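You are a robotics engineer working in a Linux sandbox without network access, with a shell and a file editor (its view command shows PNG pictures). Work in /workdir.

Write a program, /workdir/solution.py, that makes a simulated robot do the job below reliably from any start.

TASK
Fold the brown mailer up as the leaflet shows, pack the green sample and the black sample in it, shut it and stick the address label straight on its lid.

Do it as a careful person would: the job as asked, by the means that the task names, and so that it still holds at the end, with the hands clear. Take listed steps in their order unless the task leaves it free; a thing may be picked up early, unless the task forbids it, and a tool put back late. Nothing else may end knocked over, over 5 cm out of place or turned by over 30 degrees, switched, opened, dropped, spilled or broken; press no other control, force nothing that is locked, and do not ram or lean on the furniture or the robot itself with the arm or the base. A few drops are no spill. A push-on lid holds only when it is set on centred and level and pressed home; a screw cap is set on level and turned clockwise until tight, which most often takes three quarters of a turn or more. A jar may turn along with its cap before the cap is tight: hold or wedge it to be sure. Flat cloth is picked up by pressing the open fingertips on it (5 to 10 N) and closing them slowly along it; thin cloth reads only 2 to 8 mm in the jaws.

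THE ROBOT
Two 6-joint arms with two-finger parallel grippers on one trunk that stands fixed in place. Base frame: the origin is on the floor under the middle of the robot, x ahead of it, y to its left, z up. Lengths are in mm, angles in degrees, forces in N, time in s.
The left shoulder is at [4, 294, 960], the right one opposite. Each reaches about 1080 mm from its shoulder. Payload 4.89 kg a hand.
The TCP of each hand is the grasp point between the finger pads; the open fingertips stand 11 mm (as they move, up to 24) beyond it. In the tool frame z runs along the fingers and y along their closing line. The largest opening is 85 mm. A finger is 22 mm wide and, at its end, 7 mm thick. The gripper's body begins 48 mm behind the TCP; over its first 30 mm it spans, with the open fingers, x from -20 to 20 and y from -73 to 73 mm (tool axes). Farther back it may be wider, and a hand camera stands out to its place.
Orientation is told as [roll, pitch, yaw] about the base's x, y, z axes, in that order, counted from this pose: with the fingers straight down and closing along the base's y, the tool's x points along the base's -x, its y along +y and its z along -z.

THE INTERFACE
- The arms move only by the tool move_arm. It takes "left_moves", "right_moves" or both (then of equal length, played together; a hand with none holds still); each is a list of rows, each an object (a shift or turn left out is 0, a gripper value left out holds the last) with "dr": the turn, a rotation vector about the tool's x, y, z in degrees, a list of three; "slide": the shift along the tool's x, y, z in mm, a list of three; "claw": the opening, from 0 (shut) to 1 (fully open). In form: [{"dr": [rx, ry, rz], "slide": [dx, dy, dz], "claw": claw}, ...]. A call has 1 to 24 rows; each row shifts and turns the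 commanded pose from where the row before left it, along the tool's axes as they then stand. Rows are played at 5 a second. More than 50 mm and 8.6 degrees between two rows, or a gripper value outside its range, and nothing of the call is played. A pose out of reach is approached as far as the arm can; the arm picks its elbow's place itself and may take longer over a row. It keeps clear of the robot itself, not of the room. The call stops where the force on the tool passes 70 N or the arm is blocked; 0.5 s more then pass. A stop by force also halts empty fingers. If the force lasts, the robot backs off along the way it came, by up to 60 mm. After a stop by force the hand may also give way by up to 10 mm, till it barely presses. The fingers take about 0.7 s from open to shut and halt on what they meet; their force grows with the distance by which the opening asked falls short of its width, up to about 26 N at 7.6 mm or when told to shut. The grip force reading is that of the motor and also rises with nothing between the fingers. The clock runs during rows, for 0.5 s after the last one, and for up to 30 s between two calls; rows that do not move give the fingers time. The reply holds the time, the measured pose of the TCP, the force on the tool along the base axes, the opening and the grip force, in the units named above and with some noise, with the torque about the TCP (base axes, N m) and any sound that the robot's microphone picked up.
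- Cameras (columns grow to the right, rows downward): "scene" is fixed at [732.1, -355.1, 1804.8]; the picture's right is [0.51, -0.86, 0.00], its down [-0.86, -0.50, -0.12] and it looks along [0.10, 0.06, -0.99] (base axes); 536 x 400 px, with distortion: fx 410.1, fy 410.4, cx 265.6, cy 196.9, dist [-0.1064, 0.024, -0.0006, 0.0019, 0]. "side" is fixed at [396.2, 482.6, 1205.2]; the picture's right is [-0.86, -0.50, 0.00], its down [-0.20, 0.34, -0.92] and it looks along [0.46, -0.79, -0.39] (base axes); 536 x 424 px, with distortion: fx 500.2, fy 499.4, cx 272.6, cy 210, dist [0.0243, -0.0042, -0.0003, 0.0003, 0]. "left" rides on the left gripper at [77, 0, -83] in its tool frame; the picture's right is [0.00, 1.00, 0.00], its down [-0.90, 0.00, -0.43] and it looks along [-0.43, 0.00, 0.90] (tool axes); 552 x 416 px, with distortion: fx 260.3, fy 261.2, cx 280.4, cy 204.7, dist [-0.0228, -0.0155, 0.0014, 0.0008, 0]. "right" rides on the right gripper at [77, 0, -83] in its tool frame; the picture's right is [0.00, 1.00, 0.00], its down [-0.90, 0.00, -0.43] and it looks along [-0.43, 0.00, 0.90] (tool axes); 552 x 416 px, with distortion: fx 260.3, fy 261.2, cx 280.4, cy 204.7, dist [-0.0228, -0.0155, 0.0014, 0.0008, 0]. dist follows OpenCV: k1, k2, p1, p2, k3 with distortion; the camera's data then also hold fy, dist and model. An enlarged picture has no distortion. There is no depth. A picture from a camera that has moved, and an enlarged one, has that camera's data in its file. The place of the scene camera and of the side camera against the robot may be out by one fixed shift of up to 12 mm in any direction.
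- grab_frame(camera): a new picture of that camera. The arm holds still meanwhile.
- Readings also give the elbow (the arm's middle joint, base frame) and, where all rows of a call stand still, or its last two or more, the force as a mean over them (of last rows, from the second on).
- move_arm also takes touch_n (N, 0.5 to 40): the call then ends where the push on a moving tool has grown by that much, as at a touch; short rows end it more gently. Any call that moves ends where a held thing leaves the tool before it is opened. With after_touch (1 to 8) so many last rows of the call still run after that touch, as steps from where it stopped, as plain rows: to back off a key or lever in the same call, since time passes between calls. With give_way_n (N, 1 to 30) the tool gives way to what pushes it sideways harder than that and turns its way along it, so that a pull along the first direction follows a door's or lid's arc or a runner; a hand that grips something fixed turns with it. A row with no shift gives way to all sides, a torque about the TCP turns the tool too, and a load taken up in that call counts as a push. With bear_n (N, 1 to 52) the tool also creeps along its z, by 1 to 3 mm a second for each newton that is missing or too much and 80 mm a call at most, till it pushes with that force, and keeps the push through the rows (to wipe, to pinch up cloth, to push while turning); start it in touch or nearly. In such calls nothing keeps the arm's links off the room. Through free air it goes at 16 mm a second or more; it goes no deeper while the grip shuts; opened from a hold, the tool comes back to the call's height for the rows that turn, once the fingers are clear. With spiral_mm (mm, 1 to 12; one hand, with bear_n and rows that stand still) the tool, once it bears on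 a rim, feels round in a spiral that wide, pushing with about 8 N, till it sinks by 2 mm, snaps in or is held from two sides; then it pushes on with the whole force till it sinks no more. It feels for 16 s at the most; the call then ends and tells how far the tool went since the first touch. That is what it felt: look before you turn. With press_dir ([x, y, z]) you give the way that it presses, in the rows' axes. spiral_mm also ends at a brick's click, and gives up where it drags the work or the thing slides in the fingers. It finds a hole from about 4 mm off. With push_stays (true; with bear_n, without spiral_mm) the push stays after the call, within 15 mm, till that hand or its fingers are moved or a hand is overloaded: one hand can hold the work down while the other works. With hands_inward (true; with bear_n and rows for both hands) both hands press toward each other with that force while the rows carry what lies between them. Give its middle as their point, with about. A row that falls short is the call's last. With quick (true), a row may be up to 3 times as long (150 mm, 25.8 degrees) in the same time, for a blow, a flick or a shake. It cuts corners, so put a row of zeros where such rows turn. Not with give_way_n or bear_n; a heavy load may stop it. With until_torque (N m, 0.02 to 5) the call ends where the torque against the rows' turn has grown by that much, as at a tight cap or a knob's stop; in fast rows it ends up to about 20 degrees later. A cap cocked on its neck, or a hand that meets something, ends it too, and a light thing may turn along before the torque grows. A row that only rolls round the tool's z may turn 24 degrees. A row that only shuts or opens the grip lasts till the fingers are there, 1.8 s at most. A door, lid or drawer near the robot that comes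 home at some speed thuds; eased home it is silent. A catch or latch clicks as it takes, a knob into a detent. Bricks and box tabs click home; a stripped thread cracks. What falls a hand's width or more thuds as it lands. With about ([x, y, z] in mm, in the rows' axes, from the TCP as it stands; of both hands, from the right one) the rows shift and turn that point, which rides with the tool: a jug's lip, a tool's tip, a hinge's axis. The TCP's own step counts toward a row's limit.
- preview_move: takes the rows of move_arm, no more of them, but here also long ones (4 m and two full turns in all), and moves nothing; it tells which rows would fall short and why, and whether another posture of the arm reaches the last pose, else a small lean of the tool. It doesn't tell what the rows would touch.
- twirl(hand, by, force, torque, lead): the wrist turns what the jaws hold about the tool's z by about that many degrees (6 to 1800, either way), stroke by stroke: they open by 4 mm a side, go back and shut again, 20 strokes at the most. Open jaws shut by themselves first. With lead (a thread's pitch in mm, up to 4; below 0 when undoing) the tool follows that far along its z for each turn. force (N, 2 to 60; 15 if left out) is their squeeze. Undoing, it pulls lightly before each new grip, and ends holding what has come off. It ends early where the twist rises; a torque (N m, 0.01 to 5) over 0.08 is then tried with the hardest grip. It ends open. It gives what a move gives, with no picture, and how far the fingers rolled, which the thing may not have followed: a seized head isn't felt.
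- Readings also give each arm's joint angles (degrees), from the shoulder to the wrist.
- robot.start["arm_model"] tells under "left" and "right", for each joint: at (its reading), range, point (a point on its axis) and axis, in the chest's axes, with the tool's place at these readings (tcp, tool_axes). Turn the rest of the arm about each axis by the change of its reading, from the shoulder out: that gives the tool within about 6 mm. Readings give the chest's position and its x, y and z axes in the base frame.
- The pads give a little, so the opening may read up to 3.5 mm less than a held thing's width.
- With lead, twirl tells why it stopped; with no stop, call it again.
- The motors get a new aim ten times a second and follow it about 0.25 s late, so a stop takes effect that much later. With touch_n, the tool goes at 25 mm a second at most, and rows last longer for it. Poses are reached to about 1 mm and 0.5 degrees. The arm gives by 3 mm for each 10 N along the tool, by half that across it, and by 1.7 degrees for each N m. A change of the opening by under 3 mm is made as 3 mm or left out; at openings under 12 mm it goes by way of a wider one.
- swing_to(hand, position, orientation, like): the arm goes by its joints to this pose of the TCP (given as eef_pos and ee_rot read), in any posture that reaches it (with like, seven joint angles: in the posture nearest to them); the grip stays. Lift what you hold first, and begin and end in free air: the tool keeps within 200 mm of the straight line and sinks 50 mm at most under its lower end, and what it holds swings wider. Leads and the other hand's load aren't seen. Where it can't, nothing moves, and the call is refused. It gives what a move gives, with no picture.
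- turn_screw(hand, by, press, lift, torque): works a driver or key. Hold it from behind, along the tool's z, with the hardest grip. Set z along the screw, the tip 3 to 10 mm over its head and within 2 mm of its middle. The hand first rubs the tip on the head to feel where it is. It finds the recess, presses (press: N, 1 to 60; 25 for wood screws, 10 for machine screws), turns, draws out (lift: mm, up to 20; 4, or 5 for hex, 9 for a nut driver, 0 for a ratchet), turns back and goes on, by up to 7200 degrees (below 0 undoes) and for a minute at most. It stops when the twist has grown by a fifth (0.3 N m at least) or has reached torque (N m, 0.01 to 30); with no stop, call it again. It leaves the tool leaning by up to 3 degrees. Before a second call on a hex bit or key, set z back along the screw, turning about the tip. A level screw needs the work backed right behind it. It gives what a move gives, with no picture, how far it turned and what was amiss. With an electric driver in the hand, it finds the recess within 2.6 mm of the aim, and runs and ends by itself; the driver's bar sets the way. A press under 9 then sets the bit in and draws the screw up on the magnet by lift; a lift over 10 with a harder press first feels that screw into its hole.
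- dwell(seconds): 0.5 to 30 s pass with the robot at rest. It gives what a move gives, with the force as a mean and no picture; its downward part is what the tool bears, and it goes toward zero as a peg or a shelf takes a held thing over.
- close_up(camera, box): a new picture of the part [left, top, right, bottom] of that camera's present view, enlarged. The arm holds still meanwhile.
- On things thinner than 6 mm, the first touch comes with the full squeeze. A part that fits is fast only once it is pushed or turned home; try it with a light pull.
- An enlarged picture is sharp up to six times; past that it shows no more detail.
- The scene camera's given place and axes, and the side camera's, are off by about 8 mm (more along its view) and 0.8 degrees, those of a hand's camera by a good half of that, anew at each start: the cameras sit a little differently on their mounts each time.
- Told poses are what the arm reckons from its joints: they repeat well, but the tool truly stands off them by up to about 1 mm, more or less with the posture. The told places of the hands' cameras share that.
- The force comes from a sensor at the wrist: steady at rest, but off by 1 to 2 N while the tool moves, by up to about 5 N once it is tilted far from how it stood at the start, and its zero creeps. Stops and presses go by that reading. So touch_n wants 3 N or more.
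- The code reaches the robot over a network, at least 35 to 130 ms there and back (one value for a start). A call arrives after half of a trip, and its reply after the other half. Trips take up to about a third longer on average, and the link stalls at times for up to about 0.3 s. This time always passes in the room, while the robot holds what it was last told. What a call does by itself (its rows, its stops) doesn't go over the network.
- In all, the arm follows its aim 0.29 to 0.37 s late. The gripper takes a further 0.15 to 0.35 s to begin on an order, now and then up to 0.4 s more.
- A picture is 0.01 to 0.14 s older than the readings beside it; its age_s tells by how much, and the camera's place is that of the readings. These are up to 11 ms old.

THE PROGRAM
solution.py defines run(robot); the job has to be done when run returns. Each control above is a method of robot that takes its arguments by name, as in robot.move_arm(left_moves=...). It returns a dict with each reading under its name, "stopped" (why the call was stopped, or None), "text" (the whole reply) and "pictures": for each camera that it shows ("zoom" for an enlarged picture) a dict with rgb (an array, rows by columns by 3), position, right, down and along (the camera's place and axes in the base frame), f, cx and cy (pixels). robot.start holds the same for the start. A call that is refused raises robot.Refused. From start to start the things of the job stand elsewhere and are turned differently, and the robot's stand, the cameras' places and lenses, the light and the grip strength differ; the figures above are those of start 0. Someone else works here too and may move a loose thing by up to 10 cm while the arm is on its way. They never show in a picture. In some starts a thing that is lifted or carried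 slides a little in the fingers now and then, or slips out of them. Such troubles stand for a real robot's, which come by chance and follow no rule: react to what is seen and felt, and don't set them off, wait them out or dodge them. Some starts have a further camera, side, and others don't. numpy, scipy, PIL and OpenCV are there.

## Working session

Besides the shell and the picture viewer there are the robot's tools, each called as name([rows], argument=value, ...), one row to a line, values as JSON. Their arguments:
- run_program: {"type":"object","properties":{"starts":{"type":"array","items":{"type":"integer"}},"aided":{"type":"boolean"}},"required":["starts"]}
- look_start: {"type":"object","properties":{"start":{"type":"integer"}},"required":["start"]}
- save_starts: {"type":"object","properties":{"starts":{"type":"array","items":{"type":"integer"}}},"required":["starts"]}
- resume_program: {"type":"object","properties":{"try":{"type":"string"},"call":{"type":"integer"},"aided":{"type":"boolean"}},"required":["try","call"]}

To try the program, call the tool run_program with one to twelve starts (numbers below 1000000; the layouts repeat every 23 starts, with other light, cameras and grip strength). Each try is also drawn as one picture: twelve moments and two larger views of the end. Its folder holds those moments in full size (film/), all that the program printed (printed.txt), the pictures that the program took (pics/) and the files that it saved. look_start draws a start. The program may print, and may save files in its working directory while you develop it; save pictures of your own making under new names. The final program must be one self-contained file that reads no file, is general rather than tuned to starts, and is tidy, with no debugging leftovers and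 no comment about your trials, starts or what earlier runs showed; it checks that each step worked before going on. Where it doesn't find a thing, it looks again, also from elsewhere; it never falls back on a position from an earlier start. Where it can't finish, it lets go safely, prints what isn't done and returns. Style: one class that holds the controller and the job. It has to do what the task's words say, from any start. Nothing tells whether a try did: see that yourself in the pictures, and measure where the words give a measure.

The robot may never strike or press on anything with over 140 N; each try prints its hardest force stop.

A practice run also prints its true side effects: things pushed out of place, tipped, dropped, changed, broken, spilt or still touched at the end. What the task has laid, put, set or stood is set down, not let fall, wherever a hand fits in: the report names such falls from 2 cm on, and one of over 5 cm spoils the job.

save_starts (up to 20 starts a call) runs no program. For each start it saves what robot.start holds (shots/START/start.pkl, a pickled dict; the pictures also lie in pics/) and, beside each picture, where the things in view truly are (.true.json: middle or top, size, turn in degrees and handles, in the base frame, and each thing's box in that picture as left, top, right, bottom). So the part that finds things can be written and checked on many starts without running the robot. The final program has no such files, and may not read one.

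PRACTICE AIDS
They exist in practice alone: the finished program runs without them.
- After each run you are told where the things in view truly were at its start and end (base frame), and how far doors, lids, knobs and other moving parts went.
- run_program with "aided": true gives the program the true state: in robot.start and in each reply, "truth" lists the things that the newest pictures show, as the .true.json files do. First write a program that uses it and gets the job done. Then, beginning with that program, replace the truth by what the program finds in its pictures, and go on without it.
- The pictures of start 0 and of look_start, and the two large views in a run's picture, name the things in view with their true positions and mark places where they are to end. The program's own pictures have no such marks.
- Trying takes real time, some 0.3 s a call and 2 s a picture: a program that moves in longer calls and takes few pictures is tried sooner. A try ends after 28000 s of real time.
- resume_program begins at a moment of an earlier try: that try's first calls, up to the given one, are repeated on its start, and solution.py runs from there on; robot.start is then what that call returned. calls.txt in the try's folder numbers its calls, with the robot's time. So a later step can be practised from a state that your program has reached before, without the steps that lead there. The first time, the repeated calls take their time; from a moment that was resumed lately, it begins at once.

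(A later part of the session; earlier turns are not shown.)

run_program(starts=[46,47,48,49,51,53,55,58], aided=true)

```text
start 46: the program ran to its end; ended at 827 s after 540 calls; force stops 0; side effects: ml label is still touched; picture: runs/051_start46/film.png
truly, at the start (base frame, mm): brown mailer middle [731.0, -270.0, 731.0], turned -95.0 degrees; green sample middle [933.0, 70.0, 738.0], turned 49.0 degrees; brown mailer inside top [735.0, -270.0, 733.0], turned -95.0 degrees; black sample middle [907.0, -84.0, 738.0], turned -73.0 degrees; address label middle [939.0, -631.0, 806.0], turned -89.0 degrees; brown mailer right front ear middle [653.0, -361.0, 731.0], turned to -0.0 degrees (shut 90.0, open 0.0); brown mailer right inner wall middle [715.0, -447.0, 731.0], turned to -0.0 degrees (shut 90.0, open 0.0); brown mailer right wall top middle [718.0, -415.0, 731.0], turned to -0.0 degrees (shut 90.0, open 0.0); brown mailer right outer wall middle [721.0, -383.0, 731.0], turned to -0.0 degrees (shut 90.0, open 0.0); brown mailer front wall middle [661.0, -264.0, 731.0], turned to -0.0 degrees (shut 90.0, open 0.0); brown mailer left front ear middle [671.0, -167.0, 731.0], turned to -0.0 degrees (shut 90.0, open 0.0); brown mailer right back ear middle [791.0, -373.0, 731.0], turned to 0.0 degrees (shut 90.0, open 0.0); brown mailer left inner wall middle [747.0, -93.0, 731.0], turned to -0.0 degrees (shut 90.0, open 0.0); brown mailer left wall top middle [744.0, -125.0, 731.0], turned to -0.0 degrees (shut 90.0, open 0.0); brown mailer left outer wall middle [741.0, -158.0, 731.0], turned to -0.0 degrees (shut 90.0, open 0.0); brown mailer back wall middle [802.0, -276.0, 731.0], turned to -0.0 degrees (shut 90.0, open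 0.0)
truly, at the end (base frame, mm): brown mailer middle [670.0, -147.0, 731.0], turned -101.0 degrees; green sample middle [667.0, -148.0, 741.0], turned -100.0 degrees; brown mailer inside top [673.0, -148.0, 733.0], turned -101.0 degrees; black sample middle [665.0, -147.0, 758.0], turned 79.0 degrees; address label middle [500.0, -364.0, 939.0], turned 99.0 degrees; brown mailer right wall top middle [655.0, -226.0, 790.0], turned to 93.4 degrees (shut 90.0, open 0.0); brown mailer right front ear middle [631.0, -221.0, 759.0], turned to 89.3 degrees (shut 90.0, open 0.0); brown mailer left wall top middle [684.0, -68.0, 790.0], turned to 93.6 degrees (shut 90.0, open 0.0); brown mailer right outer wall middle [654.0, -229.0, 761.0], turned to 89.5 degrees (shut 90.0, open 0.0); brown mailer left front ear middle [661.0, -64.0, 759.0], turned to 89.3 degrees (shut 90.0, open 0.0); brown mailer right inner wall middle [655.0, -222.0, 761.0], turned to 85.9 degrees (shut 90.0, open 0.0); brown mailer right lid wing middle [659.0, -216.0, 768.0], turned to 95.4 degrees (shut 90.0, open 0.0); brown mailer right back ear middle [677.0, -230.0, 759.0], turned to 89.3 degrees (shut 90.0, open 0.0); brown mailer left outer wall middle [685.0, -65.0, 761.0], turned to 89.5 degrees (shut 90.0, open 0.0); brown mailer left lid wing middle [685.0, -79.0, 768.0], turned to 95.2 degrees (shut 90.0, open 0.0); brown mailer left inner wall middle [684.0, -72.0, 761.0], turned to 85.7 degrees (shut 90.0, open 0.0)
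truly, parts that move: brown mailer right front ear turns from 90 (shut) to 0 (open) degrees: -0 at the start, -19.8 to 157.8 on the way, 89.3 at the end; brown mailer right inner wall turns from 90 (shut) to 0 (open) degrees: -0 at the start, -0 to 100.8 on the way, 85.9 at the end; brown mailer right wall top turns from 90 (shut) to 0 (open) degrees: -0 at the start, -0 to 99.9 on the way, 93.4 at the end; brown mailer right outer wall turns from 90 (shut) to 0 (open) degrees: -0 at the start, -0.2 to 90.5 on the way, 89.5 at the end; brown mailer front wall turns from 90 (shut) to 0 (open) degrees: -0 at the start, -0 to 145.4 on the way, 89.3 at the end; brown mailer left front ear turns from 90 (shut) to 0 (open) degrees: -0 at the start, -19.8 to 156.3 on the way, 89.3 at the end; brown mailer right back ear turns from 90 (shut) to 0 (open) degrees: 0 at the start, -16 to 153.2 on the way, 89.3 at the end; brown mailer left inner wall turns from 90 (shut) to 0 (open) degrees: -0 at the start, -0 to 99.4 on the way, 85.7 at the end

start 47: the program ran to its end; ended at 781 s after 467 calls; force stops 0; side effects: none; picture: runs/051_start47/film.png
truly, at the start (base frame, mm): brown mailer middle [774.0, -383.0, 731.0], turned 65.0 degrees; green sample middle [696.0, 44.0, 738.0], turned -57.0 degrees; brown mailer inside top [770.0, -382.0, 733.0], turned 65.0 degrees; black sample middle [935.0, -135.0, 738.0], turned -139.0 degrees; address label middle [852.0, -631.0, 806.0], turned -58.0 degrees; brown mailer left lid wing middle [608.0, -410.0, 731.0], turned to 0.0 degrees (shut 90.0, open 0.0); brown mailer tuck flap middle [586.0, -298.0, 731.0], turned to -0.0 degrees (shut 90.0, open 0.0); brown mailer right lid wing middle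 [685.0, -241.0, 731.0], turned to 0.0 degrees (shut 90.0, open 0.0); brown mailer lid middle [646.0, -325.0, 731.0], turned to -0.0 degrees (shut 90.0, open 0.0); brown mailer left back ear middle [670.0, -443.0, 731.0], turned to 0.0 degrees (shut 90.0, open 0.0); brown mailer right back ear middle [751.0, -266.0, 731.0], turned to 0.0 degrees (shut 90.0, open 0.0); brown mailer back wall middle [709.0, -354.0, 731.0], turned to -0.0 degrees (shut 90.0, open 0.0); brown mailer left wall top middle [713.0, -516.0, 731.0], turned to -0.0 degrees (shut 90.0, open 0.0); brown mailer left outer wall middle [726.0, -486.0, 731.0], turned to -0.0 degrees (shut 90.0, open 0.0); brown mailer left inner wall middle [699.0, -545.0, 731.0], turned to -0.0 degrees (shut 90.0, open 0.0); brown mailer right inner wall middle [848.0, -222.0, 731.0], turned to -0.0 degrees (shut 90.0, open 0.0)
truly, at the end (base frame, mm): brown mailer middle [663.0, -151.0, 731.0], turned -95.0 degrees; green sample middle [659.0, -150.0, 741.0], turned -96.0 degrees; brown mailer inside top [667.0, -151.0, 733.0], turned -95.0 degrees; black sample middle [662.0, -151.0, 758.0], turned 84.0 degrees; address label middle [662.0, -176.0, 790.0], turned -90.0 degrees; brown mailer right wall top middle [656.0, -231.0, 791.0], turned to 86.2 degrees (shut 90.0, open 0.0); brown mailer right front ear middle [632.0, -228.0, 759.0], turned to 89.3 degrees (shut 90.0, open 0.0); brown mailer left wall top middle [669.0, -71.0, 791.0], turned to 89.0 degrees (shut 90.0, open 0.0); brown mailer left front ear middle [645.0, -69.0, 759.0], turned to 89.3 degrees (shut 90.0, open 0.0); brown mailer right outer wall middle [656.0, -234.0, 761.0], turned to 89.5 degrees (shut 90.0, open 0.0); brown mailer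 right inner wall middle [656.0, -227.0, 762.0], turned to 93.0 degrees (shut 90.0, open 0.0); brown mailer right lid wing middle [659.0, -220.0, 768.0], turned to 96.1 degrees (shut 90.0, open 0.0); brown mailer left outer wall middle [670.0, -67.0, 761.0], turned to 89.5 degrees (shut 90.0, open 0.0); brown mailer left inner wall middle [669.0, -74.0, 762.0], turned to 90.3 degrees (shut 90.0, open 0.0); brown mailer left lid wing middle [671.0, -81.0, 768.0], turned to 96.4 degrees (shut 90.0, open 0.0); brown mailer right back ear middle [679.0, -232.0, 759.0], turned to 89.3 degrees (shut 90.0, open 0.0)
truly, parts that move: brown mailer left lid wing turns from 90 (shut) to 0 (open) degrees: 0 at the start, 0 to 168.5 on the way, 96.4 at the end; brown mailer tuck flap turns from 90 (shut) to 0 (open) degrees: -0 at the start, -0 to 124.7 on the way, 88.1 at the end; brown mailer right lid wing turns from 90 (shut) to 0 (open) degrees: 0 at the start, 0 to 169.4 on the way, 96.1 at the end; brown mailer lid turns from 90 (shut) to 0 (open) degrees: -0 at the start, -0.3 to 91.5 on the way, 91.5 at the end; brown mailer left back ear turns from 90 (shut) to 0 (open) degrees: 0 at the start, -22.4 to 153.2 on the way, 89.3 at the end; brown mailer right back ear turns from 90 (shut) to 0 (open) degrees: 0 at the start, -22.4 to 152.5 on the way, 89.3 at the end; brown mailer back wall turns from 90 (shut) to 0 (open) degrees: -0 at the start, -0.2 to 146.1 on the way, 91.3 at the end; brown mailer left wall top turns from 90 (shut) to 0 (open) degrees: -0 at the start, -0 to 99.4 on the way, 89 at the end

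start 48: the program ran to its end; ended at 795 s after 509 calls; force stops 0; side effects: none; picture: runs/051_start48/film.png
truly, at the start (base frame, mm): brown mailer middle [756.0, -356.0, 731.0], turned 138.0 degrees; green sample middle [716.0, -15.0, 738.0], turned 151.0 degrees; brown mailer inside top [753.0, -359.0, 733.0], turned 138.0 degrees; black sample middle [745.0, -147.0, 738.0], turned 175.0 degrees; address label middle [672.0, -696.0, 806.0], turned -67.0 degrees; brown mailer tuck flap middle [617.0, -508.0, 731.0], turned to -0.0 degrees (shut 90.0, open 0.0); label feeder middle [730.0, -671.0, 767.0], turned -67.0 degrees; brown mailer lid middle [661.0, -460.0, 731.0], turned to -0.0 degrees (shut 90.0, open 0.0); brown mailer right lid wing middle [593.0, -396.0, 731.0], turned to 0.0 degrees (shut 90.0, open 0.0); brown mailer left lid wing middle [730.0, -522.0, 731.0], turned to 0.0 degrees (shut 90.0, open 0.0); brown mailer right inner wall middle [625.0, -236.0, 731.0], turned to -0.0 degrees (shut 90.0, open 0.0); brown mailer right wall top middle [648.0, -258.0, 731.0], turned to -0.0 degrees (shut 90.0, open 0.0); brown mailer back wall middle [708.0, -409.0, 731.0], turned to -0.0 degrees (shut 90.0, open 0.0); brown mailer right back ear middle [637.0, -341.0, 731.0], turned to 0.0 degrees (shut 90.0, open 0.0); brown mailer right front ear middle [730.0, -239.0, 731.0], turned to -0.0 degrees (shut 90.0, open 0.0); brown mailer left back ear middle [781.0, -473.0, 731.0], turned to 0.0 degrees (shut 90.0, open 0.0)
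truly, at the end (base frame, mm): brown mailer middle [652.0, -153.0, 731.0], turned -96.0 degrees; green sample middle [652.0, -153.0, 741.0], turned 83.0 degrees; brown mailer inside top [656.0, -154.0, 733.0], turned -96.0 degrees; black sample middle [652.0, -153.0, 758.0], turned 83.0 degrees; address label middle [652.0, -175.0, 790.0], turned -90.0 degrees; brown mailer right wall top middle [643.0, -233.0, 790.0], turned to 94.0 degrees (shut 90.0, open 0.0); brown mailer right front ear middle [619.0, -230.0, 759.0], turned to 89.3 degrees (shut 90.0, open 0.0); brown mailer left wall top middle [661.0, -74.0, 791.0], turned to 89.2 degrees (shut 90.0, open 0.0); brown mailer right outer wall middle [643.0, -236.0, 761.0], turned to 89.5 degrees (shut 90.0, open 0.0); brown mailer left front ear middle [637.0, -71.0, 759.0], turned to 89.3 degrees (shut 90.0, open 0.0); brown mailer right inner wall middle [643.0, -229.0, 761.0], turned to 85.3 degrees (shut 90.0, open 0.0); brown mailer right lid wing middle [646.0, -224.0, 768.0], turned to 94.5 degrees (shut 90.0, open 0.0); brown mailer left outer wall middle [661.0, -70.0, 761.0], turned to 89.5 degrees (shut 90.0, open 0.0); brown mailer right back ear middle [666.0, -236.0, 759.0], turned to 89.3 degrees (shut 90.0, open 0.0); brown mailer left inner wall middle [660.0, -77.0, 762.0], turned to 90.1 degrees (shut 90.0, open 0.0); brown mailer left lid wing middle [662.0, -84.0, 768.0], turned to 96.5 degrees (shut 90.0, open 0.0)
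truly, parts that move: brown mailer tuck flap turns from 90 (shut) to 0 (open) degrees: -0 at the start, -1.4 to 120.6 on the way, 88.1 at the end; brown mailer lid turns from 90 (shut) to 0 (open) degrees: -0 at the start, -0.7 to 91.5 on the way, 91.5 at the end; brown mailer right lid wing turns from 90 (shut) to 0 (open) degrees: 0 at the start, 0 to 165.6 on the way, 94.5 at the end; brown mailer left lid wing turns from 90 (shut) to 0 (open) degrees: 0 at the start, 0 to 168.9 on the way, 96.5 at the end; brown mailer right inner wall turns from 90 (shut) to 0 (open) degrees: -0 at the start, -0 to 110 on the way, 85.3 at the end; brown mailer right wall top turns from 90 (shut) to 0 (open) degrees: -0 at the start, -0 to 100 on the way, 94 at the end; brown mailer back wall turns from 90 (shut) to 0 (open) degrees: -0 at the start, -0.2 to 145.9 on the way, 91.3 at the end; brown mailer right back ear turns from 90 (shut) to 0 (open) degrees: 0 at the start, -22 to 148.5 on the way, 89.3 at the end

start 49: the program ran to its end; ended at 768 s after 471 calls; force stops 0; side effects: none; picture: runs/051_start49/film.png
truly, at the start (base frame, mm): brown mailer middle [736.0, -434.0, 731.0], turned -88.0 degrees; green sample middle [653.0, -154.0, 738.0], turned 96.0 degrees; brown mailer inside top [740.0, -434.0, 733.0], turned -88.0 degrees; black sample middle [792.0, -169.0, 738.0], turned 9.0 degrees; address label middle [792.0, -656.0, 806.0], turned -122.0 degrees; brown mailer left inner wall middle [730.0, -257.0, 731.0], turned to -0.0 degrees (shut 90.0, open 0.0); brown mailer left wall top middle [731.0, -289.0, 731.0], turned to -0.0 degrees (shut 90.0, open 0.0); brown mailer left front ear middle [663.0, -339.0, 731.0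], turned to -0.0 degrees (shut 90.0, open 0.0); brown mailer left outer wall middle [732.0, -322.0, 731.0], turned to -0.0 degrees (shut 90.0, open 0.0); brown mailer right front ear middle [670.0, -534.0, 731.0], turned to -0.0 degrees (shut 90.0, open 0.0); brown mailer left back ear middle [802.0, -335.0, 731.0], turned to 0.0 degrees (shut 90.0, open 0.0); brown mailer front wall middle [665.0, -437.0, 731.0], turned to 0.0 degrees (shut 90.0, open 0.0)
truly, at the end (base frame, mm): brown mailer middle [662.0, -150.0, 731.0], turned -93.0 degrees; green sample middle [661.0, -150.0, 741.0], turned 87.0 degrees; brown mailer inside top [666.0, -151.0, 733.0], turned -93.0 degrees; black sample middle [660.0, -150.0, 758.0], turned -94.0 degrees; address label middle [662.0, -179.0, 790.0], turned -86.0 degrees; brown mailer right wall top middle [657.0, -230.0, 790.0], turned to 94.1 degrees (shut 90.0, open 0.0); brown mailer left wall top middle [666.0, -70.0, 791.0], turned to 89.5 degrees (shut 90.0, open 0.0); brown mailer right front ear middle [633.0, -229.0, 759.0], turned to 89.3 degrees (shut 90.0, open 0.0); brown mailer left front ear middle [642.0, -69.0, 759.0], turned to 89.3 degrees (shut 90.0, open 0.0); brown mailer right outer wall middle [657.0, -234.0, 761.0], turned to 89.5 degrees (shut 90.0, open 0.0); brown mailer right inner wall middle [657.0, -227.0, 761.0], turned to 85.2 degrees (shut 90.0, open 0.0); brown mailer right lid wing middle [660.0, -220.0, 768.0], turned to 95.7 degrees (shut 90.0, open 0.0); brown mailer left outer wall middle [666.0, -67.0, 761.0], turned to 89.5 degrees (shut 90.0, open 0.0); brown mailer left inner wall middle [666.0, -74.0, 762.0], turned to 89.8 degrees (shut 90.0, open 0.0); brown mailer left lid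 wing middle [668.0, -81.0, 768.0], turned to 96.3 degrees (shut 90.0, open 0.0); brown mailer right back ear middle [680.0, -232.0, 759.0], turned to 89.3 degrees (shut 90.0, open 0.0)
truly, parts that move: brown mailer left inner wall turns from 90 (shut) to 0 (open) degrees: -0 at the start, -0 to 99.8 on the way, 89.8 at the end; brown mailer left wall top turns from 90 (shut) to 0 (open) degrees: -0 at the start, -0 to 99.2 on the way, 89.5 at the end; brown mailer left front ear turns from 90 (shut) to 0 (open) degrees: -0 at the start, -21.5 to 158.3 on the way, 89.3 at the end; brown mailer left outer wall turns from 90 (shut) to 0 (open) degrees: -0 at the start, -0.2 to 90.4 on the way, 89.5 at the end; brown mailer right front ear turns from 90 (shut) to 0 (open) degrees: -0 at the start, -21.5 to 160.4 on the way, 89.3 at the end; brown mailer left back ear turns from 90 (shut) to 0 (open) degrees: 0 at the start, -19.3 to 151.1 on the way, 89.3 at the end; brown mailer front wall turns from 90 (shut) to 0 (open) degrees: 0 at the start, 0 to 146 on the way, 89.1 at the end; brown mailer right outer wall turns from 90 (shut) to 0 (open) degrees: -0 at the start, -0.2 to 90.5 on the way, 89.5 at the end

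start 51: the program ran to its end; ended at 51 s after 42 calls; force stops 0; side effects: none; picture: runs/051_start51/film.png
truly, at the start (base frame, mm): brown mailer middle [706.0, -347.0, 731.0], turned -92.0 degrees; green sample middle [873.0, -79.0, 738.0], turned 87.0 degrees; brown mailer inside top [710.0, -347.0, 733.0], turned -92.0 degrees; black sample middle [730.0, -11.0, 738.0], turned -19.0 degrees; address label middle [797.0, -633.0, 806.0], turned -121.0 degrees; brown mailer right front ear middle [633.0, -441.0, 731.0], turned to -0.0 degrees (shut 90.0, open 0.0); brown mailer front wall middle [636.0, -344.0, 731.0], turned to 0.0 degrees (shut 90.0, open 0.0); brown mailer right wall top middle [701.0, -492.0, 731.0], turned to -0.0 degrees (shut 90.0, open 0.0); brown mailer right outer wall middle [702.0, -460.0, 731.0], turned to -0.0 degrees (shut 90.0, open 0.0); brown mailer right inner wall middle [699.0, -524.0, 731.0], turned to -0.0 degrees (shut 90.0, open 0.0); brown mailer left inner wall middle [713.0, -169.0, 731.0], turned to -0.0 degrees (shut 90.0, open 0.0); brown mailer left wall top middle [712.0, -201.0, 731.0], turned to -0.0 degrees (shut 90.0, open 0.0); brown mailer left front ear middle [641.0, -246.0, 731.0], turned to -0.0 degrees (shut 90.0, open 0.0); brown mailer left outer wall middle [711.0, -234.0, 731.0], turned to -0.0 degrees (shut 90.0, open 0.0); brown mailer right back ear middle [772.0, -447.0, 731.0], turned to 0.0 degrees (shut 90.0, open 0.0); brown mailer back wall middle [778.0, -349.0, 731.0], turned to -0.0 degrees (shut 90.0, open 0.0)
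truly, at the end (base frame, mm): brown mailer middle [706.0, -347.0, 731.0], turned -92.0 degrees; green sample middle [873.0, -79.0, 738.0], turned 87.0 degrees; brown mailer inside top [710.0, -347.0, 733.0], turned -92.0 degrees; black sample middle [730.0, -11.0, 738.0], turned -19.0 degrees; address label middle [797.0, -633.0, 806.0], turned -121.0 degrees; brown mailer right front ear middle [633.0, -441.0, 731.0], turned to -0.0 degrees (shut 90.0, open 0.0); brown mailer front wall middle [636.0, -344.0, 731.0], turned to 0.0 degrees (shut 90.0, open 0.0); brown mailer left front ear middle [641.0, -246.0, 731.0], turned to -0.0 degrees (shut 90.0, open 0.0); brown mailer right outer wall middle [702.0, -460.0, 731.0], turned to -0.0 degrees (shut 90.0, open 0.0); brown mailer right wall top middle [701.0, -492.0, 731.0], turned to -0.0 degrees (shut 90.0, open 0.0); brown mailer right inner wall middle [699.0, -524.0, 731.0], turned to -0.0 degrees (shut 90.0, open 0.0); brown mailer left outer wall middle [711.0, -234.0, 731.0], turned to -0.0 degrees (shut 90.0, open 0.0); brown mailer right back ear middle [772.0, -447.0, 731.0], turned to 0.0 degrees (shut 90.0, open 0.0); brown mailer back wall middle [778.0, -349.0, 731.0], turned to -0.0 degrees (shut 90.0, open 0.0); brown mailer left wall top middle [712.0, -201.0, 731.0], turned to -0.0 degrees (shut 90.0, open 0.0); brown mailer left inner wall middle [713.0, -169.0, 731.0], turned to -0.0 degrees (shut 90.0, open 0.0)
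truly, parts that move: brown mailer right front ear turns from 90 (shut) to 0 (open) degrees: -0 at the start, -0 to -0 on the way, -0 at the end; brown mailer front wall turns from 90 (shut) to 0 (open) degrees: 0 at the start, 0 to 0 on the way, 0 at the end; brown mailer right wall top turns from 90 (shut) to 0 (open) degrees: -0 at the start, -0 to -0 on the way, -0 at the end; brown mailer right outer wall turns from 90 (shut) to 0 (open) degrees: -0 at the start, -0 to -0 on the way, -0 at the end; brown mailer right inner wall turns from 90 (shut) to 0 (open) degrees: -0 at the start, -0 to -0 on the way, -0 at the end; brown mailer left inner wall turns from 90 (shut) to 0 (open) degrees: -0 at the start, -0 to -0 on the way, -0 at the end; brown mailer left wall top turns from 90 (shut) to 0 (open) degrees: -0 at the start, -0 to -0 on the way, -0 at the end; brown mailer left front ear turns from 90 (shut) to 0 (open) degrees: -0 at the start, -0 to -0 on the way, -0 at the end

start 53: the program ran to its end; ended at 57 s after 38 calls; force stops 0; side effects: none; picture: runs/051_start53/film.png
truly, at the start (base frame, mm): brown mailer middle [767.0, -244.0, 731.0], turned 94.0 degrees; green sample middle [772.0, 64.0, 738.0], turned -127.0 degrees; brown mailer inside top [763.0, -244.0, 733.0], turned 94.0 degrees; black sample middle [960.0, 65.0, 738.0], turned 86.0 degrees; address label middle [754.0, -678.0, 806.0], turned -103.0 degrees; brown mailer left lid wing middle [635.0, -347.0, 731.0], turned to 0.0 degrees (shut 90.0, open 0.0); brown mailer right inner wall middle [754.0, -66.0, 731.0], turned to -0.0 degrees (shut 90.0, open 0.0); brown mailer right wall top middle [756.0, -98.0, 731.0], turned to -0.0 degrees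 (shut 90.0, open 0.0); brown mailer left back ear middle [705.0, -346.0, 731.0], turned to 0.0 degrees (shut 90.0, open 0.0); brown mailer right back ear middle [691.0, -151.0, 731.0], turned to 0.0 degrees (shut 90.0, open 0.0); brown mailer right lid wing middle [621.0, -161.0, 731.0], turned to 0.0 degrees (shut 90.0, open 0.0); brown mailer tuck flap middle [561.0, -259.0, 731.0], turned to -0.0 degrees (shut 90.0, open 0.0); brown mailer right outer wall middle [759.0, -131.0, 731.0], turned to -0.0 degrees (shut 90.0, open 0.0); brown mailer lid middle [627.0, -254.0, 731.0], turned to -0.0 degrees (shut 90.0, open 0.0); brown mailer left inner wall middle [780.0, -421.0, 731.0], turned to -0.0 degrees (shut 90.0, open 0.0); brown mailer left wall top middle [778.0, -389.0, 731.0], turned to -0.0 degrees (shut 90.0, open 0.0)
truly, at the end (base frame, mm): brown mailer middle [767.0, -244.0, 731.0], turned 94.0 degrees; green sample middle [772.0, 64.0, 738.0], turned -127.0 degrees; brown mailer inside top [763.0, -244.0, 733.0], turned 94.0 degrees; black sample middle [960.0, 65.0, 738.0], turned 86.0 degrees; address label middle [754.0, -678.0, 806.0], turned -103.0 degrees; brown mailer tuck flap middle [561.0, -259.0, 731.0], turned to -0.0 degrees (shut 90.0, open 0.0); brown mailer left lid wing middle [635.0, -347.0, 731.0], turned to 0.0 degrees (shut 90.0, open 0.0); brown mailer lid middle [627.0, -254.0, 731.0], turned to -0.0 degrees (shut 90.0, open 0.0); brown mailer left back ear middle [705.0, -346.0, 731.0], turned to 0.0 degrees (shut 90.0, open 0.0); brown mailer back wall middle [696.0, -249.0, 731.0], turned to -0.0 degrees (shut 90.0, open 0.0); brown mailer right lid wing middle [621.0, -161.0, 731.0], turned to 0.0 degrees (shut 90.0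, open 0.0); brown mailer left wall top middle [778.0, -389.0, 731.0], turned to -0.0 degrees (shut 90.0, open 0.0); brown mailer left outer wall middle [775.0, -356.0, 731.0], turned to -0.0 degrees (shut 90.0, open 0.0); brown mailer left inner wall middle [780.0, -421.0, 731.0], turned to -0.0 degrees (shut 90.0, open 0.0); brown mailer right inner wall middle [754.0, -66.0, 731.0], turned to -0.0 degrees (shut 90.0, open 0.0); brown mailer right back ear middle [691.0, -151.0, 731.0], turned to 0.0 degrees (shut 90.0, open 0.0)
truly, parts that move: brown mailer left lid wing turns from 90 (shut) to 0 (open) degrees: 0 at the start, 0 to 0 on the way, 0 at the end; brown mailer right inner wall turns from 90 (shut) to 0 (open) degrees: -0 at the start, -0 to -0 on the way, -0 at the end; brown mailer right wall top turns from 90 (shut) to 0 (open) degrees: -0 at the start, -0 to -0 on the way, -0 at the end; brown mailer left back ear turns from 90 (shut) to 0 (open) degrees: 0 at the start, 0 to 0 on the way, 0 at the end; brown mailer right back ear turns from 90 (shut) to 0 (open) degrees: 0 at the start, 0 to 0 on the way, 0 at the end; brown mailer right lid wing turns from 90 (shut) to 0 (open) degrees: 0 at the start, 0 to 0 on the way, 0 at the end; brown mailer tuck flap turns from 90 (shut) to 0 (open) degrees: -0 at the start, -0 to -0 on the way, -0 at the end; brown mailer right outer wall turns from 90 (shut) to 0 (open) degrees: -0 at the start, -0 to -0 on the way, -0 at the end

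start 55: the program ran to its end; ended at 835 s after 512 calls; force stops 0; side effects: none; picture: runs/051_start55/film.png
truly, at the start (base frame, mm): brown mailer middle [760.0, -276.0, 731.0], turned -106.0 degrees; green sample middle [929.0, -112.0, 738.0], turned 70.0 degrees; brown mailer inside top [764.0, -277.0, 733.0], turned -106.0 degrees; black sample middle [705.0, 8.0, 738.0], turned 11.0 degrees; address label middle [812.0, -618.0, 806.0], turned -74.0 degrees; brown mailer right inner wall middle [711.0, -447.0, 731.0], turned to -0.0 degrees (shut 90.0, open 0.0); brown mailer right front ear middle [667.0, -351.0, 731.0], turned to -0.0 degrees (shut 90.0, open 0.0); brown mailer right wall top middle [720.0, -416.0, 731.0], turned to -0.0 degrees (shut 90.0, open 0.0); brown mailer right outer wall middle [729.0, -385.0, 731.0], turned to -0.0 degrees (shut 90.0, open 0.0); brown mailer right back ear middle [800.0, -389.0, 731.0], turned to 0.0 degrees (shut 90.0, open 0.0); brown mailer front wall middle [692.0, -257.0, 731.0], turned to 0.0 degrees (shut 90.0, open 0.0); brown mailer left front ear middle [720.0, -163.0, 731.0], turned to -0.0 degrees (shut 90.0, open 0.0); brown mailer left inner wall middle [808.0, -105.0, 731.0], turned to -0.0 degrees (shut 90.0, open 0.0); brown mailer left wall top middle [799.0, -136.0, 731.0], turned to -0.0 degrees (shut 90.0, open 0.0); label feeder middle [873.0, -601.0, 767.0], turned -74.0 degrees; brown mailer left outer wall middle [790.0, -167.0, 731.0], turned to -0.0 degrees (shut 90.0, open 0.0)
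truly, at the end (base frame, mm): brown mailer middle [666.0, -152.0, 731.0], turned -91.0 degrees; green sample middle [664.0, -152.0, 741.0], turned 88.0 degrees; brown mailer inside top [670.0, -153.0, 733.0], turned -91.0 degrees; black sample middle [666.0, -151.0, 758.0], turned -91.0 degrees; address label middle [666.0, -186.0, 791.0], turned -86.0 degrees; brown mailer right wall top middle [664.0, -233.0, 790.0], turned to 91.8 degrees (shut 90.0, open 0.0); brown mailer left wall top middle [667.0, -72.0, 790.0], turned to 93.9 degrees (shut 90.0, open 0.0); brown mailer right front ear middle [640.0, -232.0, 759.0], turned to 89.3 degrees (shut 90.0, open 0.0); brown mailer left front ear middle [643.0, -72.0, 759.0], turned to 89.3 degrees (shut 90.0, open 0.0); brown mailer right outer wall middle [664.0, -236.0, 761.0], turned to 89.5 degrees (shut 90.0, open 0.0); brown mailer right inner wall middle [664.0, -229.0, 762.0], turned to 87.5 degrees (shut 90.0, open 0.0); brown mailer right lid wing middle [667.0, -223.0, 768.0], turned to 94.8 degrees (shut 90.0, open 0.0); brown mailer left outer wall middle [667.0, -69.0, 761.0], turned to 89.5 degrees (shut 90.0, open 0.0); brown mailer left inner wall middle [667.0, -76.0, 761.0], turned to 85.4 degrees (shut 90.0, open 0.0); brown mailer left lid wing middle [669.0, -83.0, 768.0], turned to 96.2 degrees (shut 90.0, open 0.0); brown mailer right back ear middle [688.0, -233.0, 759.0], turned to 89.3 degrees (shut 90.0, open 0.0)
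truly, parts that move: brown mailer right inner wall turns from 90 (shut) to 0 (open) degrees: -0 at the start, -0 to 99.4 on the way, 87.5 at the end; brown mailer right front ear turns from 90 (shut) to 0 (open) degrees: -0 at the start, -16.6 to 160.1 on the way, 89.3 at the end; brown mailer right wall top turns from 90 (shut) to 0 (open) degrees: -0 at the start, -0 to 99.8 on the way, 91.8 at the end; brown mailer right outer wall turns from 90 (shut) to 0 (open) degrees: -0 at the start, -0.2 to 90.5 on the way, 89.5 at the end; brown mailer right back ear turns from 90 (shut) to 0 (open) degrees: 0 at the start, -15.9 to 150.1 on the way, 89.3 at the end; brown mailer front wall turns from 90 (shut) to 0 (open) degrees: 0 at the start, 0 to 144.1 on the way, 89.1 at the end; brown mailer left front ear turns from 90 (shut) to 0 (open) degrees: -0 at the start, -16.6 to 157.7 on the way, 89.3 at the end; brown mailer left inner wall turns from 90 (shut) to 0 (open) degrees: -0 at the start, -0 to 109.8 on the way, 85.4 at the end

start 58: the program ran to its end; ended at 757 s after 468 calls; force stops 0; side effects: none; picture: runs/051_start58/film.png
truly, at the start (base frame, mm): brown mailer middle [759.0, -317.0, 731.0], turned -124.0 degrees; green sample middle [871.0, -80.0, 738.0], turned -157.0 degrees; brown mailer inside top [762.0, -319.0, 733.0], turned -124.0 degrees; black sample middle [719.0, -83.0, 738.0], turned -22.0 degrees; address label middle [854.0, -602.0, 806.0], turned -127.0 degrees; brown mailer right inner wall middle [659.0, -464.0, 731.0], turned to -0.0 degrees (shut 90.0, open 0.0); brown mailer right wall top middle [677.0, -437.0, 731.0], turned to -0.0 degrees (shut 90.0, open 0.0); brown mailer right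 front ear middle [647.0, -358.0, 731.0], turned to -0.0 degrees (shut 90.0, open 0.0); brown mailer right outer wall middle [696.0, -410.0, 731.0], turned to -0.0 degrees (shut 90.0, open 0.0); brown mailer right back ear middle [762.0, -436.0, 731.0], turned to 0.0 degrees (shut 90.0, open 0.0); brown mailer left front ear middle [757.0, -197.0, 731.0], turned to -0.0 degrees (shut 90.0, open 0.0); brown mailer right lid wing middle [822.0, -472.0, 731.0], turned to 0.0 degrees (shut 90.0, open 0.0); brown mailer front wall middle [701.0, -277.0, 731.0], turned to 0.0 degrees (shut 90.0, open 0.0)
truly, at the end (base frame, mm): brown mailer middle [660.0, -150.0, 731.0], turned -91.0 degrees; green sample middle [661.0, -150.0, 741.0], turned 88.0 degrees; brown mailer inside top [664.0, -150.0, 733.0], turned -91.0 degrees; black sample middle [661.0, -150.0, 758.0], turned -91.0 degrees; address label middle [661.0, -172.0, 790.0], turned -88.0 degrees; brown mailer right wall top middle [658.0, -230.0, 790.0], turned to 93.4 degrees (shut 90.0, open 0.0); brown mailer left wall top middle [662.0, -70.0, 791.0], turned to 87.8 degrees (shut 90.0, open 0.0); brown mailer right front ear middle [634.0, -229.0, 759.0], turned to 89.3 degrees (shut 90.0, open 0.0); brown mailer left front ear middle [638.0, -69.0, 759.0], turned to 89.3 degrees (shut 90.0, open 0.0); brown mailer right outer wall middle [658.0, -233.0, 761.0], turned to 89.5 degrees (shut 90.0, open 0.0); brown mailer left outer wall middle [662.0, -66.0, 761.0], turned to 89.5 degrees (shut 90.0, open 0.0); brown mailer right inner wall middle [658.0, -226.0, 761.0], turned to 85.9 degrees (shut 90.0, open 0.0); brown mailer right lid wing middle [661.0, -220.0, 768.0], turned to 95.7 degrees (shut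 90.0, open 0.0); brown mailer left inner wall middle [662.0, -73.0, 762.0], turned to 91.5 degrees (shut 90.0, open 0.0); brown mailer left lid wing middle [664.0, -80.0, 768.0], turned to 96.3 degrees (shut 90.0, open 0.0); brown mailer right back ear middle [681.0, -230.0, 759.0], turned to 89.3 degrees (shut 90.0, open 0.0)
truly, parts that move: brown mailer right inner wall turns from 90 (shut) to 0 (open) degrees: -0 at the start, -0 to 99.4 on the way, 85.9 at the end; brown mailer right wall top turns from 90 (shut) to 0 (open) degrees: -0 at the start, -0 to 99.9 on the way, 93.4 at the end; brown mailer right front ear turns from 90 (shut) to 0 (open) degrees: -0 at the start, -18.7 to 157.6 on the way, 89.3 at the end; brown mailer right outer wall turns from 90 (shut) to 0 (open) degrees: -0 at the start, -0.2 to 90.5 on the way, 89.5 at the end; brown mailer right back ear turns from 90 (shut) to 0 (open) degrees: 0 at the start, -20.4 to 154.1 on the way, 89.3 at the end; brown mailer left front ear turns from 90 (shut) to 0 (open) degrees: -0 at the start, -18.7 to 156.1 on the way, 89.3 at the end; brown mailer right lid wing turns from 90 (shut) to 0 (open) degrees: 0 at the start, 0 to 167.3 on the way, 95.7 at the end; brown mailer front wall turns from 90 (shut) to 0 (open) degrees: 0 at the start, 0 to 145 on the way, 89.1 at the end
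```

```bash
cd /workdir; for s in 51 53; do echo "## $s"; cut -c1-150 runs/051_start$s/log.txt | head -30; done; echo "## 46"; grep -v "left the tool" runs/051_start46/log.txt | cut -c1-150 | tail -32
```

```text
## 51
== #0 t0 find the blank
  #12 calibrate err(0.2 0.8 -0.4) m0.98 table 730.0 edge 598
== #12 t14 make room
  #18 pick FAILED m0.50 err(1.1 1.6 -0.7)
Moving the black sample aside: the black sample has been moved
  #25 pick FAILED m0.50 err(1.1 1.5 -0.6)
Moving the black sample aside: the black sample has been moved
  #32 pick FAILED m0.50 err(1.1 1.6 -0.6)
Moving the black sample aside: the black sample has been moved
  #39 pick FAILED m0.50 err(1.1 1.6 -0.7)
Moving the black sample aside: the black sample has been moved
Giving up: Moving the black sample aside failed four times. Not done: make room.
## 53
== #0 t0 find the blank
  #12 calibrate err(0.7 0.4 0.2) m0.95 table 730.0 edge 598
== #12 t13 make room
    #17 text: left hand out of reach, approached as far as the arm can: row 13 (row 13: joint 3 at its end (1 is at the shoulder); short by 10.0 mm an
  #17 pick FAILED m1.00 err(0.9 1.8 0.0)
Moving the black sample aside: a pose was out of reach
    #18 text: left hand out of reach, approached as far as the arm can: row 4 (row 4: joint 3 at its end (1 is at the shoulder); short by 11.0 mm and 
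Drawing back: a pose was out of reach
    #19 text: left hand out of reach, approached as far as the arm can: row 1 (row 1: joint 3 at its end (1 is at the shoulder); short by 11.0 mm and 
Drawing back: a pose was out of reach
    #23 text: left hand out of reach, approached as far as the arm can: row 13 (row 13: joint 3 at its end (1 is at the shoulder); short by 11.0 mm an
  #23 pick FAILED m1.00 err(0.9 1.8 0.0)
Moving the black sample aside: a pose was out of reach
    #24 text: left hand out of reach, approached as far as the arm can: row 5 (row 5: joint 3 at its end (1 is at the shoulder); short by 22.0 mm and 
Drawing back: a pose was out of reach
    #25 text: left hand out of reach, approached as far as the arm can: row 1 (row 1: joint 3 at its end (1 is at the shoulder); short by 25.0 mm and 
Drawing back: a pose was out of reach
    #29 text: left hand out of reach, approached as far as the arm can: row 13 (row 13: joint 3 at its end (1 is at the shoulder); short by 10.0 mm an
  #29 pick FAILED m1.00 err(0.9 1.8 -0.0)
Moving the black sample aside: a pose was out of reach
    #30 text: left hand out of reach, approached as far as the arm can: row 5 (row 5: joint 3 at its end (1 is at the shoulder); short by 22.0 mm and 
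Drawing back: a pose was out of reach
    #31 text: left hand out of reach, approached as far as the arm can: row 1 (row 1: joint 3 at its end (1 is at the shoulder); short by 24.0 mm and 
Drawing back: a pose was out of reach
    #35 text: left hand out of reach, approached as far as the arm can: row 13 (row 13: joint 3 at its end (1 is at the shoulder); short by 11.0 mm an
  #35 pick FAILED m1.00 err(0.9 1.8 -0.0)
Moving the black sample aside: a pose was out of reach
    #36 text: left hand out of reach, approached as far as the arm can: row 4 (row 4: joint 3 at its end (1 is at the shoulder); short by 11.0 mm and 
Drawing back: a pose was out of reach
    #37 text: left hand out of reach, approached as far as the arm can: row 1 (row 1: joint 3 at its end (1 is at the shoulder); short by 10.0 mm and 
## 46
  #321 t522 locate d63 y-150 yaw-90.3 err(0.6 -0.6 -0.3) m0.99 FW=90 BW=89 RWTt=84/94 RIW=95/85 LWTt=84/94 LIW=95/85
== #322 t522 pack the black sample
  #331 pick left black sample at 907 108 tilt 12 err(-1.1 -1.4 -0.7) gap 80.0
  #344 t552 locate d63 y-150 yaw-90.3 err(0.6 -0.6 -0.3) m0.99 FW=90 BW=89 RWTt=84/94 RIW=95/85 LWTt=84/94 LIW=95/85
== #345 t552 left wing
  #362 t583 locate d63 y-150 yaw-90.3 err(0.5 -0.7 -0.3) m0.98 FW=90 BW=90 RWTt=84/94 RIW=95/85 LLW=100/96 LWTt=84/94 LIW=95/85
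== #362 t583 right wing
  #379 t613 locate d63 y-149 yaw-90.3 err(0.6 -0.4 -0.3) m0.97 FW=90 BW=93 RLW=100/96 RWTt=84/94 RIW=95/85 LWTt=84/94 LIW=95/85
== #379 t613 tuck flap
  #397 t641 locate d71 y-150 yaw-90.1 err(0.6 -0.3 -0.1) m0.96 FW=90 BW=92 TF=59/55 RWTt=84/94 RIW=95/85 LWTt=84/94 LIW=95/85
== #397 t641 shut the lid
  #429 t699 locate d14 y-155 yaw-91.7 err(-7.5 0.2 0.3) m0.86 FW=90 BW=85 L=13 TF=74/72 RWTt=84/94 RIW=95/86 LWTt=84/94 LIW=95/86
  #433 confirm FAILED m0.57 err(-12.5 5.2 0.3)
Moving the mailer: the mailer has been moved
  #439 t709 locate d15 y-160 yaw-92.1 err(-12.3 -0.2 -0.1) m0.71 FW=90 BW=83 TF=61/72 RWTt=84/94 RIW=95/86 LLW=102/95 LWTt=84/94
  #443 confirm m0.60 err(-13.3 -0.2 -0.1)
Moving the mailer: the fingers missed the front wall
  #453 t724 locate d49 y-183 yaw-97.2 err(0.0 -0.0 -0.2) m0.88 FW=90/90 BW=92 TF=61/72 RWTt=84/94 RIW=95/86 LWTt=84/94
  #485 t778 locate d42 y-183 yaw-100.6 err(-0.3 -0.4 -0.6) m0.84 FW=90/89 BW=91 L=92/92 TF=88/88 RWTt=84/93 RIW=95/86 LWTt=84/94
== #485 t778 stick the label on
    #506 text: left hand out of reach, approached as far as the arm can: row 13 (row 13: joint 3 at its end (1 is at the shoulder); short by 10.0 mm a
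Sticking the label on: a pose was out of reach
    #508 text: right hand out of reach, approached as far as the arm can: row 2 (row 2: the arm would meet the other arm; short by 7.0 mm and 0.0 degr
Drawing back: a pose was out of reach
  #512 t823 locate d21 y-147 yaw-100.8 err(-0.7 -0.3 0.2) m0.81 FW=90 BW=91 RWTt=84/93 RIW=95/86 LWTt=84/94 LIW=95/86
Sticking the label on: the label isn't to be seen
  #521 t823 locate d21 y-147 yaw-100.8 err(-0.7 -0.2 0.2) m0.81 FW=90 BW=91 RWTt=84/93 RIW=95/86 LWTt=84/94 LIW=95/86
Sticking the label on: the label isn't to be seen
  #530 t823 locate d21 y-147 yaw-100.8 err(-0.7 -0.3 0.2) m0.81 FW=90 BW=91 RWTt=84/93 RIW=95/86 LWTt=84/94 LIW=95/86
Sticking the label on: the label isn't to be seen
  #539 t823 locate d21 y-147 yaw-100.8 err(-0.7 -0.2 0.2) m0.81 FW=90 BW=91 RWTt=84/93 RIW=95/86 LWTt=84/94 LIW=95/86
Giving up: Sticking the label on failed four times. Not done: stick the label on.
```

```bash
cd /workdir && for s in 47 48 49 55 58; do echo "## $s"; grep -v "left the tool" runs/051_start$s/log.txt | sed -E 's/ [LR](WTt|IW|FE|BE)=[0-9/-]*//g' | cut -c1-130 | grep -v "^==" | grep -v "locate.*" | head -14;  grep -A6 "== .*shut the lid" runs/051_start$s/log.txt | grep -v "left the tool"| sed -E 's/ [LR](WTt|IW|FE|BE)=[0-9/-]*//g'| cut -c1-110; done
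```

```text
## 47
  #12 calibrate err(-0.5 0.5 0.5) m0.98 table 730.0 edge 596
  #23 pick left green sample at 700 48 tilt 0 err(-0.1 1.5 0.6) gap 54.1
  #38 pick right black sample at 935 -134 tilt 24 err(0.2 1.0 -0.2) gap 54.1
  #88 calibrate err(0.6 0.2 -0.7) m0.93 table 730.3 edge 598
    #262 text: heard: click
    #290 text: heard: click
  #306 pick left green sample at 756 108 tilt 12 err(-0.9 0.2 -0.1) gap 80.0
  #329 pick left black sample at 859 107 tilt 12 err(0.1 -0.1 -0.6) gap 80.0
The mailer is folded, packed, shut and labelled.
== #395 t652 shut the lid
  #426 t706 locate d65 y-152 yaw-94.9 err(0.5 -0.5 0.1) m1.00 FW=90 BW=91 L=93 TF=88
== #426 t706 stick the label on
  #466 t780 locate d65 y-151 yaw-95.1 err(0.3 0.2 -0.1) m1.00 FW=90 BW=91
The mailer is folded, packed, shut and labelled.
## 48
  #12 calibrate err(-0.1 0.3 -0.4) m0.97 table 730.0 edge 597
  #23 pick left green sample at 718 -15 tilt 0 err(1.2 -1.0 -0.6) gap 54.0
  #38 pick left black sample at 747 -146 tilt 0 err(2.3 0.0 -0.2) gap 54.0
Moving the mailer: the blank didn't follow the fingers
  #112 calibrate err(-1.3 0.8 -0.4) m0.90 table 731.4 edge 596
    #286 text: heard: click
    #308 text: heard: click
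  #332 pick left green sample at 754 109 tilt 12 err(-2.5 0.1 -0.4) gap 79.9
  #355 pick left black sample at 856 108 tilt 12 err(-2.2 0.4 0.1) gap 79.9
Sticking the label on: the feeder isn't to be seen
Sticking the label on: the feeder isn't to be seen
The mailer is folded, packed, shut and labelled.
== #421 t667 shut the lid
  #451 t718 locate d55 y-153 yaw-96.5 err(-1.3 0.3 0.5) m0.99 FW=90 BW=91 L=95 TF=85
== #451 t718 stick the label on
Sticking the label on: the feeder isn't to be seen
  #459 t718 locate d55 y-153 yaw-96.5 err(-1.3 0.3 0.5) m0.98 FW=90 BW=91
Sticking the label on: the feeder isn't to be seen
  #467 t718 locate d55 y-153 yaw-96.5 err(-1.3 0.3 0.5) m0.98 FW=90 BW=91
## 49
  #12 calibrate err(-0.2 0.1 0.0) m0.96 table 730.0 edge 597
  #23 pick left green sample at 657 -154 tilt 0 err(-0.5 -0.1 -0.6) gap 53.8
  #38 pick left black sample at 792 -166 tilt 24 err(0.4 -1.1 -0.2) gap 53.8
  #87 calibrate err(-0.2 0.9 -0.0) m0.89 table 730.3 edge 598
    #255 text: heard: click
    #285 text: heard: click
  #309 pick left green sample at 756 108 tilt 12 err(-1.4 0.0 -0.3) gap 80.0
  #332 pick left black sample at 858 110 tilt 12 err(0.6 0.2 -0.4) gap 80.0
The mailer is folded, packed, shut and labelled.
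== #398 t641 shut the lid
  #430 t694 locate d63 y-151 yaw-92.7 err(0.2 0.3 0.3) m1.00 FW=90 BW=91 L=92 TF=88
== #430 t694 stick the label on
  #470 t768 locate d64 y-150 yaw-93.4 err(-0.1 -0.2 -0.4) m1.00 FW=90 BW=91
The mailer is folded, packed, shut and labelled.
## 55
  #12 calibrate err(-1.2 2.1 0.3) m0.97 table 730.0 edge 595
  #23 pick left black sample at 706 10 tilt 0 err(1.5 -0.1 -0.1) gap 54.0
Moving the black sample aside: the load slipped out of the fingers
  #36 pick left black sample at 733 67 tilt 0 err(1.4 -0.1 -0.4) gap 54.0
  #51 pick right green sample at 930 -109 tilt 24 err(-0.3 2.7 -0.1) gap 54.0
  #100 calibrate err(-0.2 0.9 -0.6) m0.91 table 729.9 edge 598
    #266 text: heard: click
    #303 text: heard: click
  #319 pick FAILED m0.96 err(-23.4 79.8 -0.9)
Packing the green sample: the fingers missed the green sample
  #334 pick left green sample at 882 27 tilt 12 err(0.1 -0.8 0.4) gap 79.9
  #357 pick left black sample at 753 110 tilt 12 err(-0.4 0.7 -0.3) gap 79.9
Packing the black sample: the load slipped out of the fingers
  #373 pick left black sample at 656 32 tilt 12 err(1.5 0.3 0.4) gap 79.9
== #439 t704 shut the lid
  #470 t759 locate d66 y-152 yaw-90.7 err(-0.2 -0.4 0.3) m1.00 FW=90 BW=91 L=92 TF=88
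== #470 t759 stick the label on
  #511 t834 locate d68 y-152 yaw-91.1 err(-0.4 -0.3 -0.1) m1.00 FW=90 BW=91
The mailer is folded, packed, shut and labelled.
## 58
  #12 calibrate err(-0.7 1.2 0.0) m0.98 table 730.0 edge 595
  #23 pick right green sample at 872 -80 tilt 0 err(2.0 -0.1 -0.3) gap 54.0
  #38 pick left black sample at 719 -80 tilt 0 err(-0.1 -0.2 -0.2) gap 54.0
  #86 calibrate err(0.2 1.1 0.2) m0.94 table 730.0 edge 598
    #290 text: heard: click
  #306 pick left green sample at 753 110 tilt 12 err(0.1 1.2 -0.2) gap 80.0
  #329 pick left black sample at 857 108 tilt 12 err(-0.6 -0.4 0.3) gap 80.0
The mailer is folded, packed, shut and labelled.
== #395 t628 shut the lid
  #426 t684 locate d61 y-150 yaw-91.4 err(0.3 0.1 -0.4) m1.00 FW=90 BW=91 L=93 TF=88
== #426 t684 stick the label on
  #467 t757 locate d62 y-150 yaw-91.5 err(-0.0 0.2 -0.5) m1.00 FW=90 BW=91
The mailer is folded, packed, shut and labelled.
```

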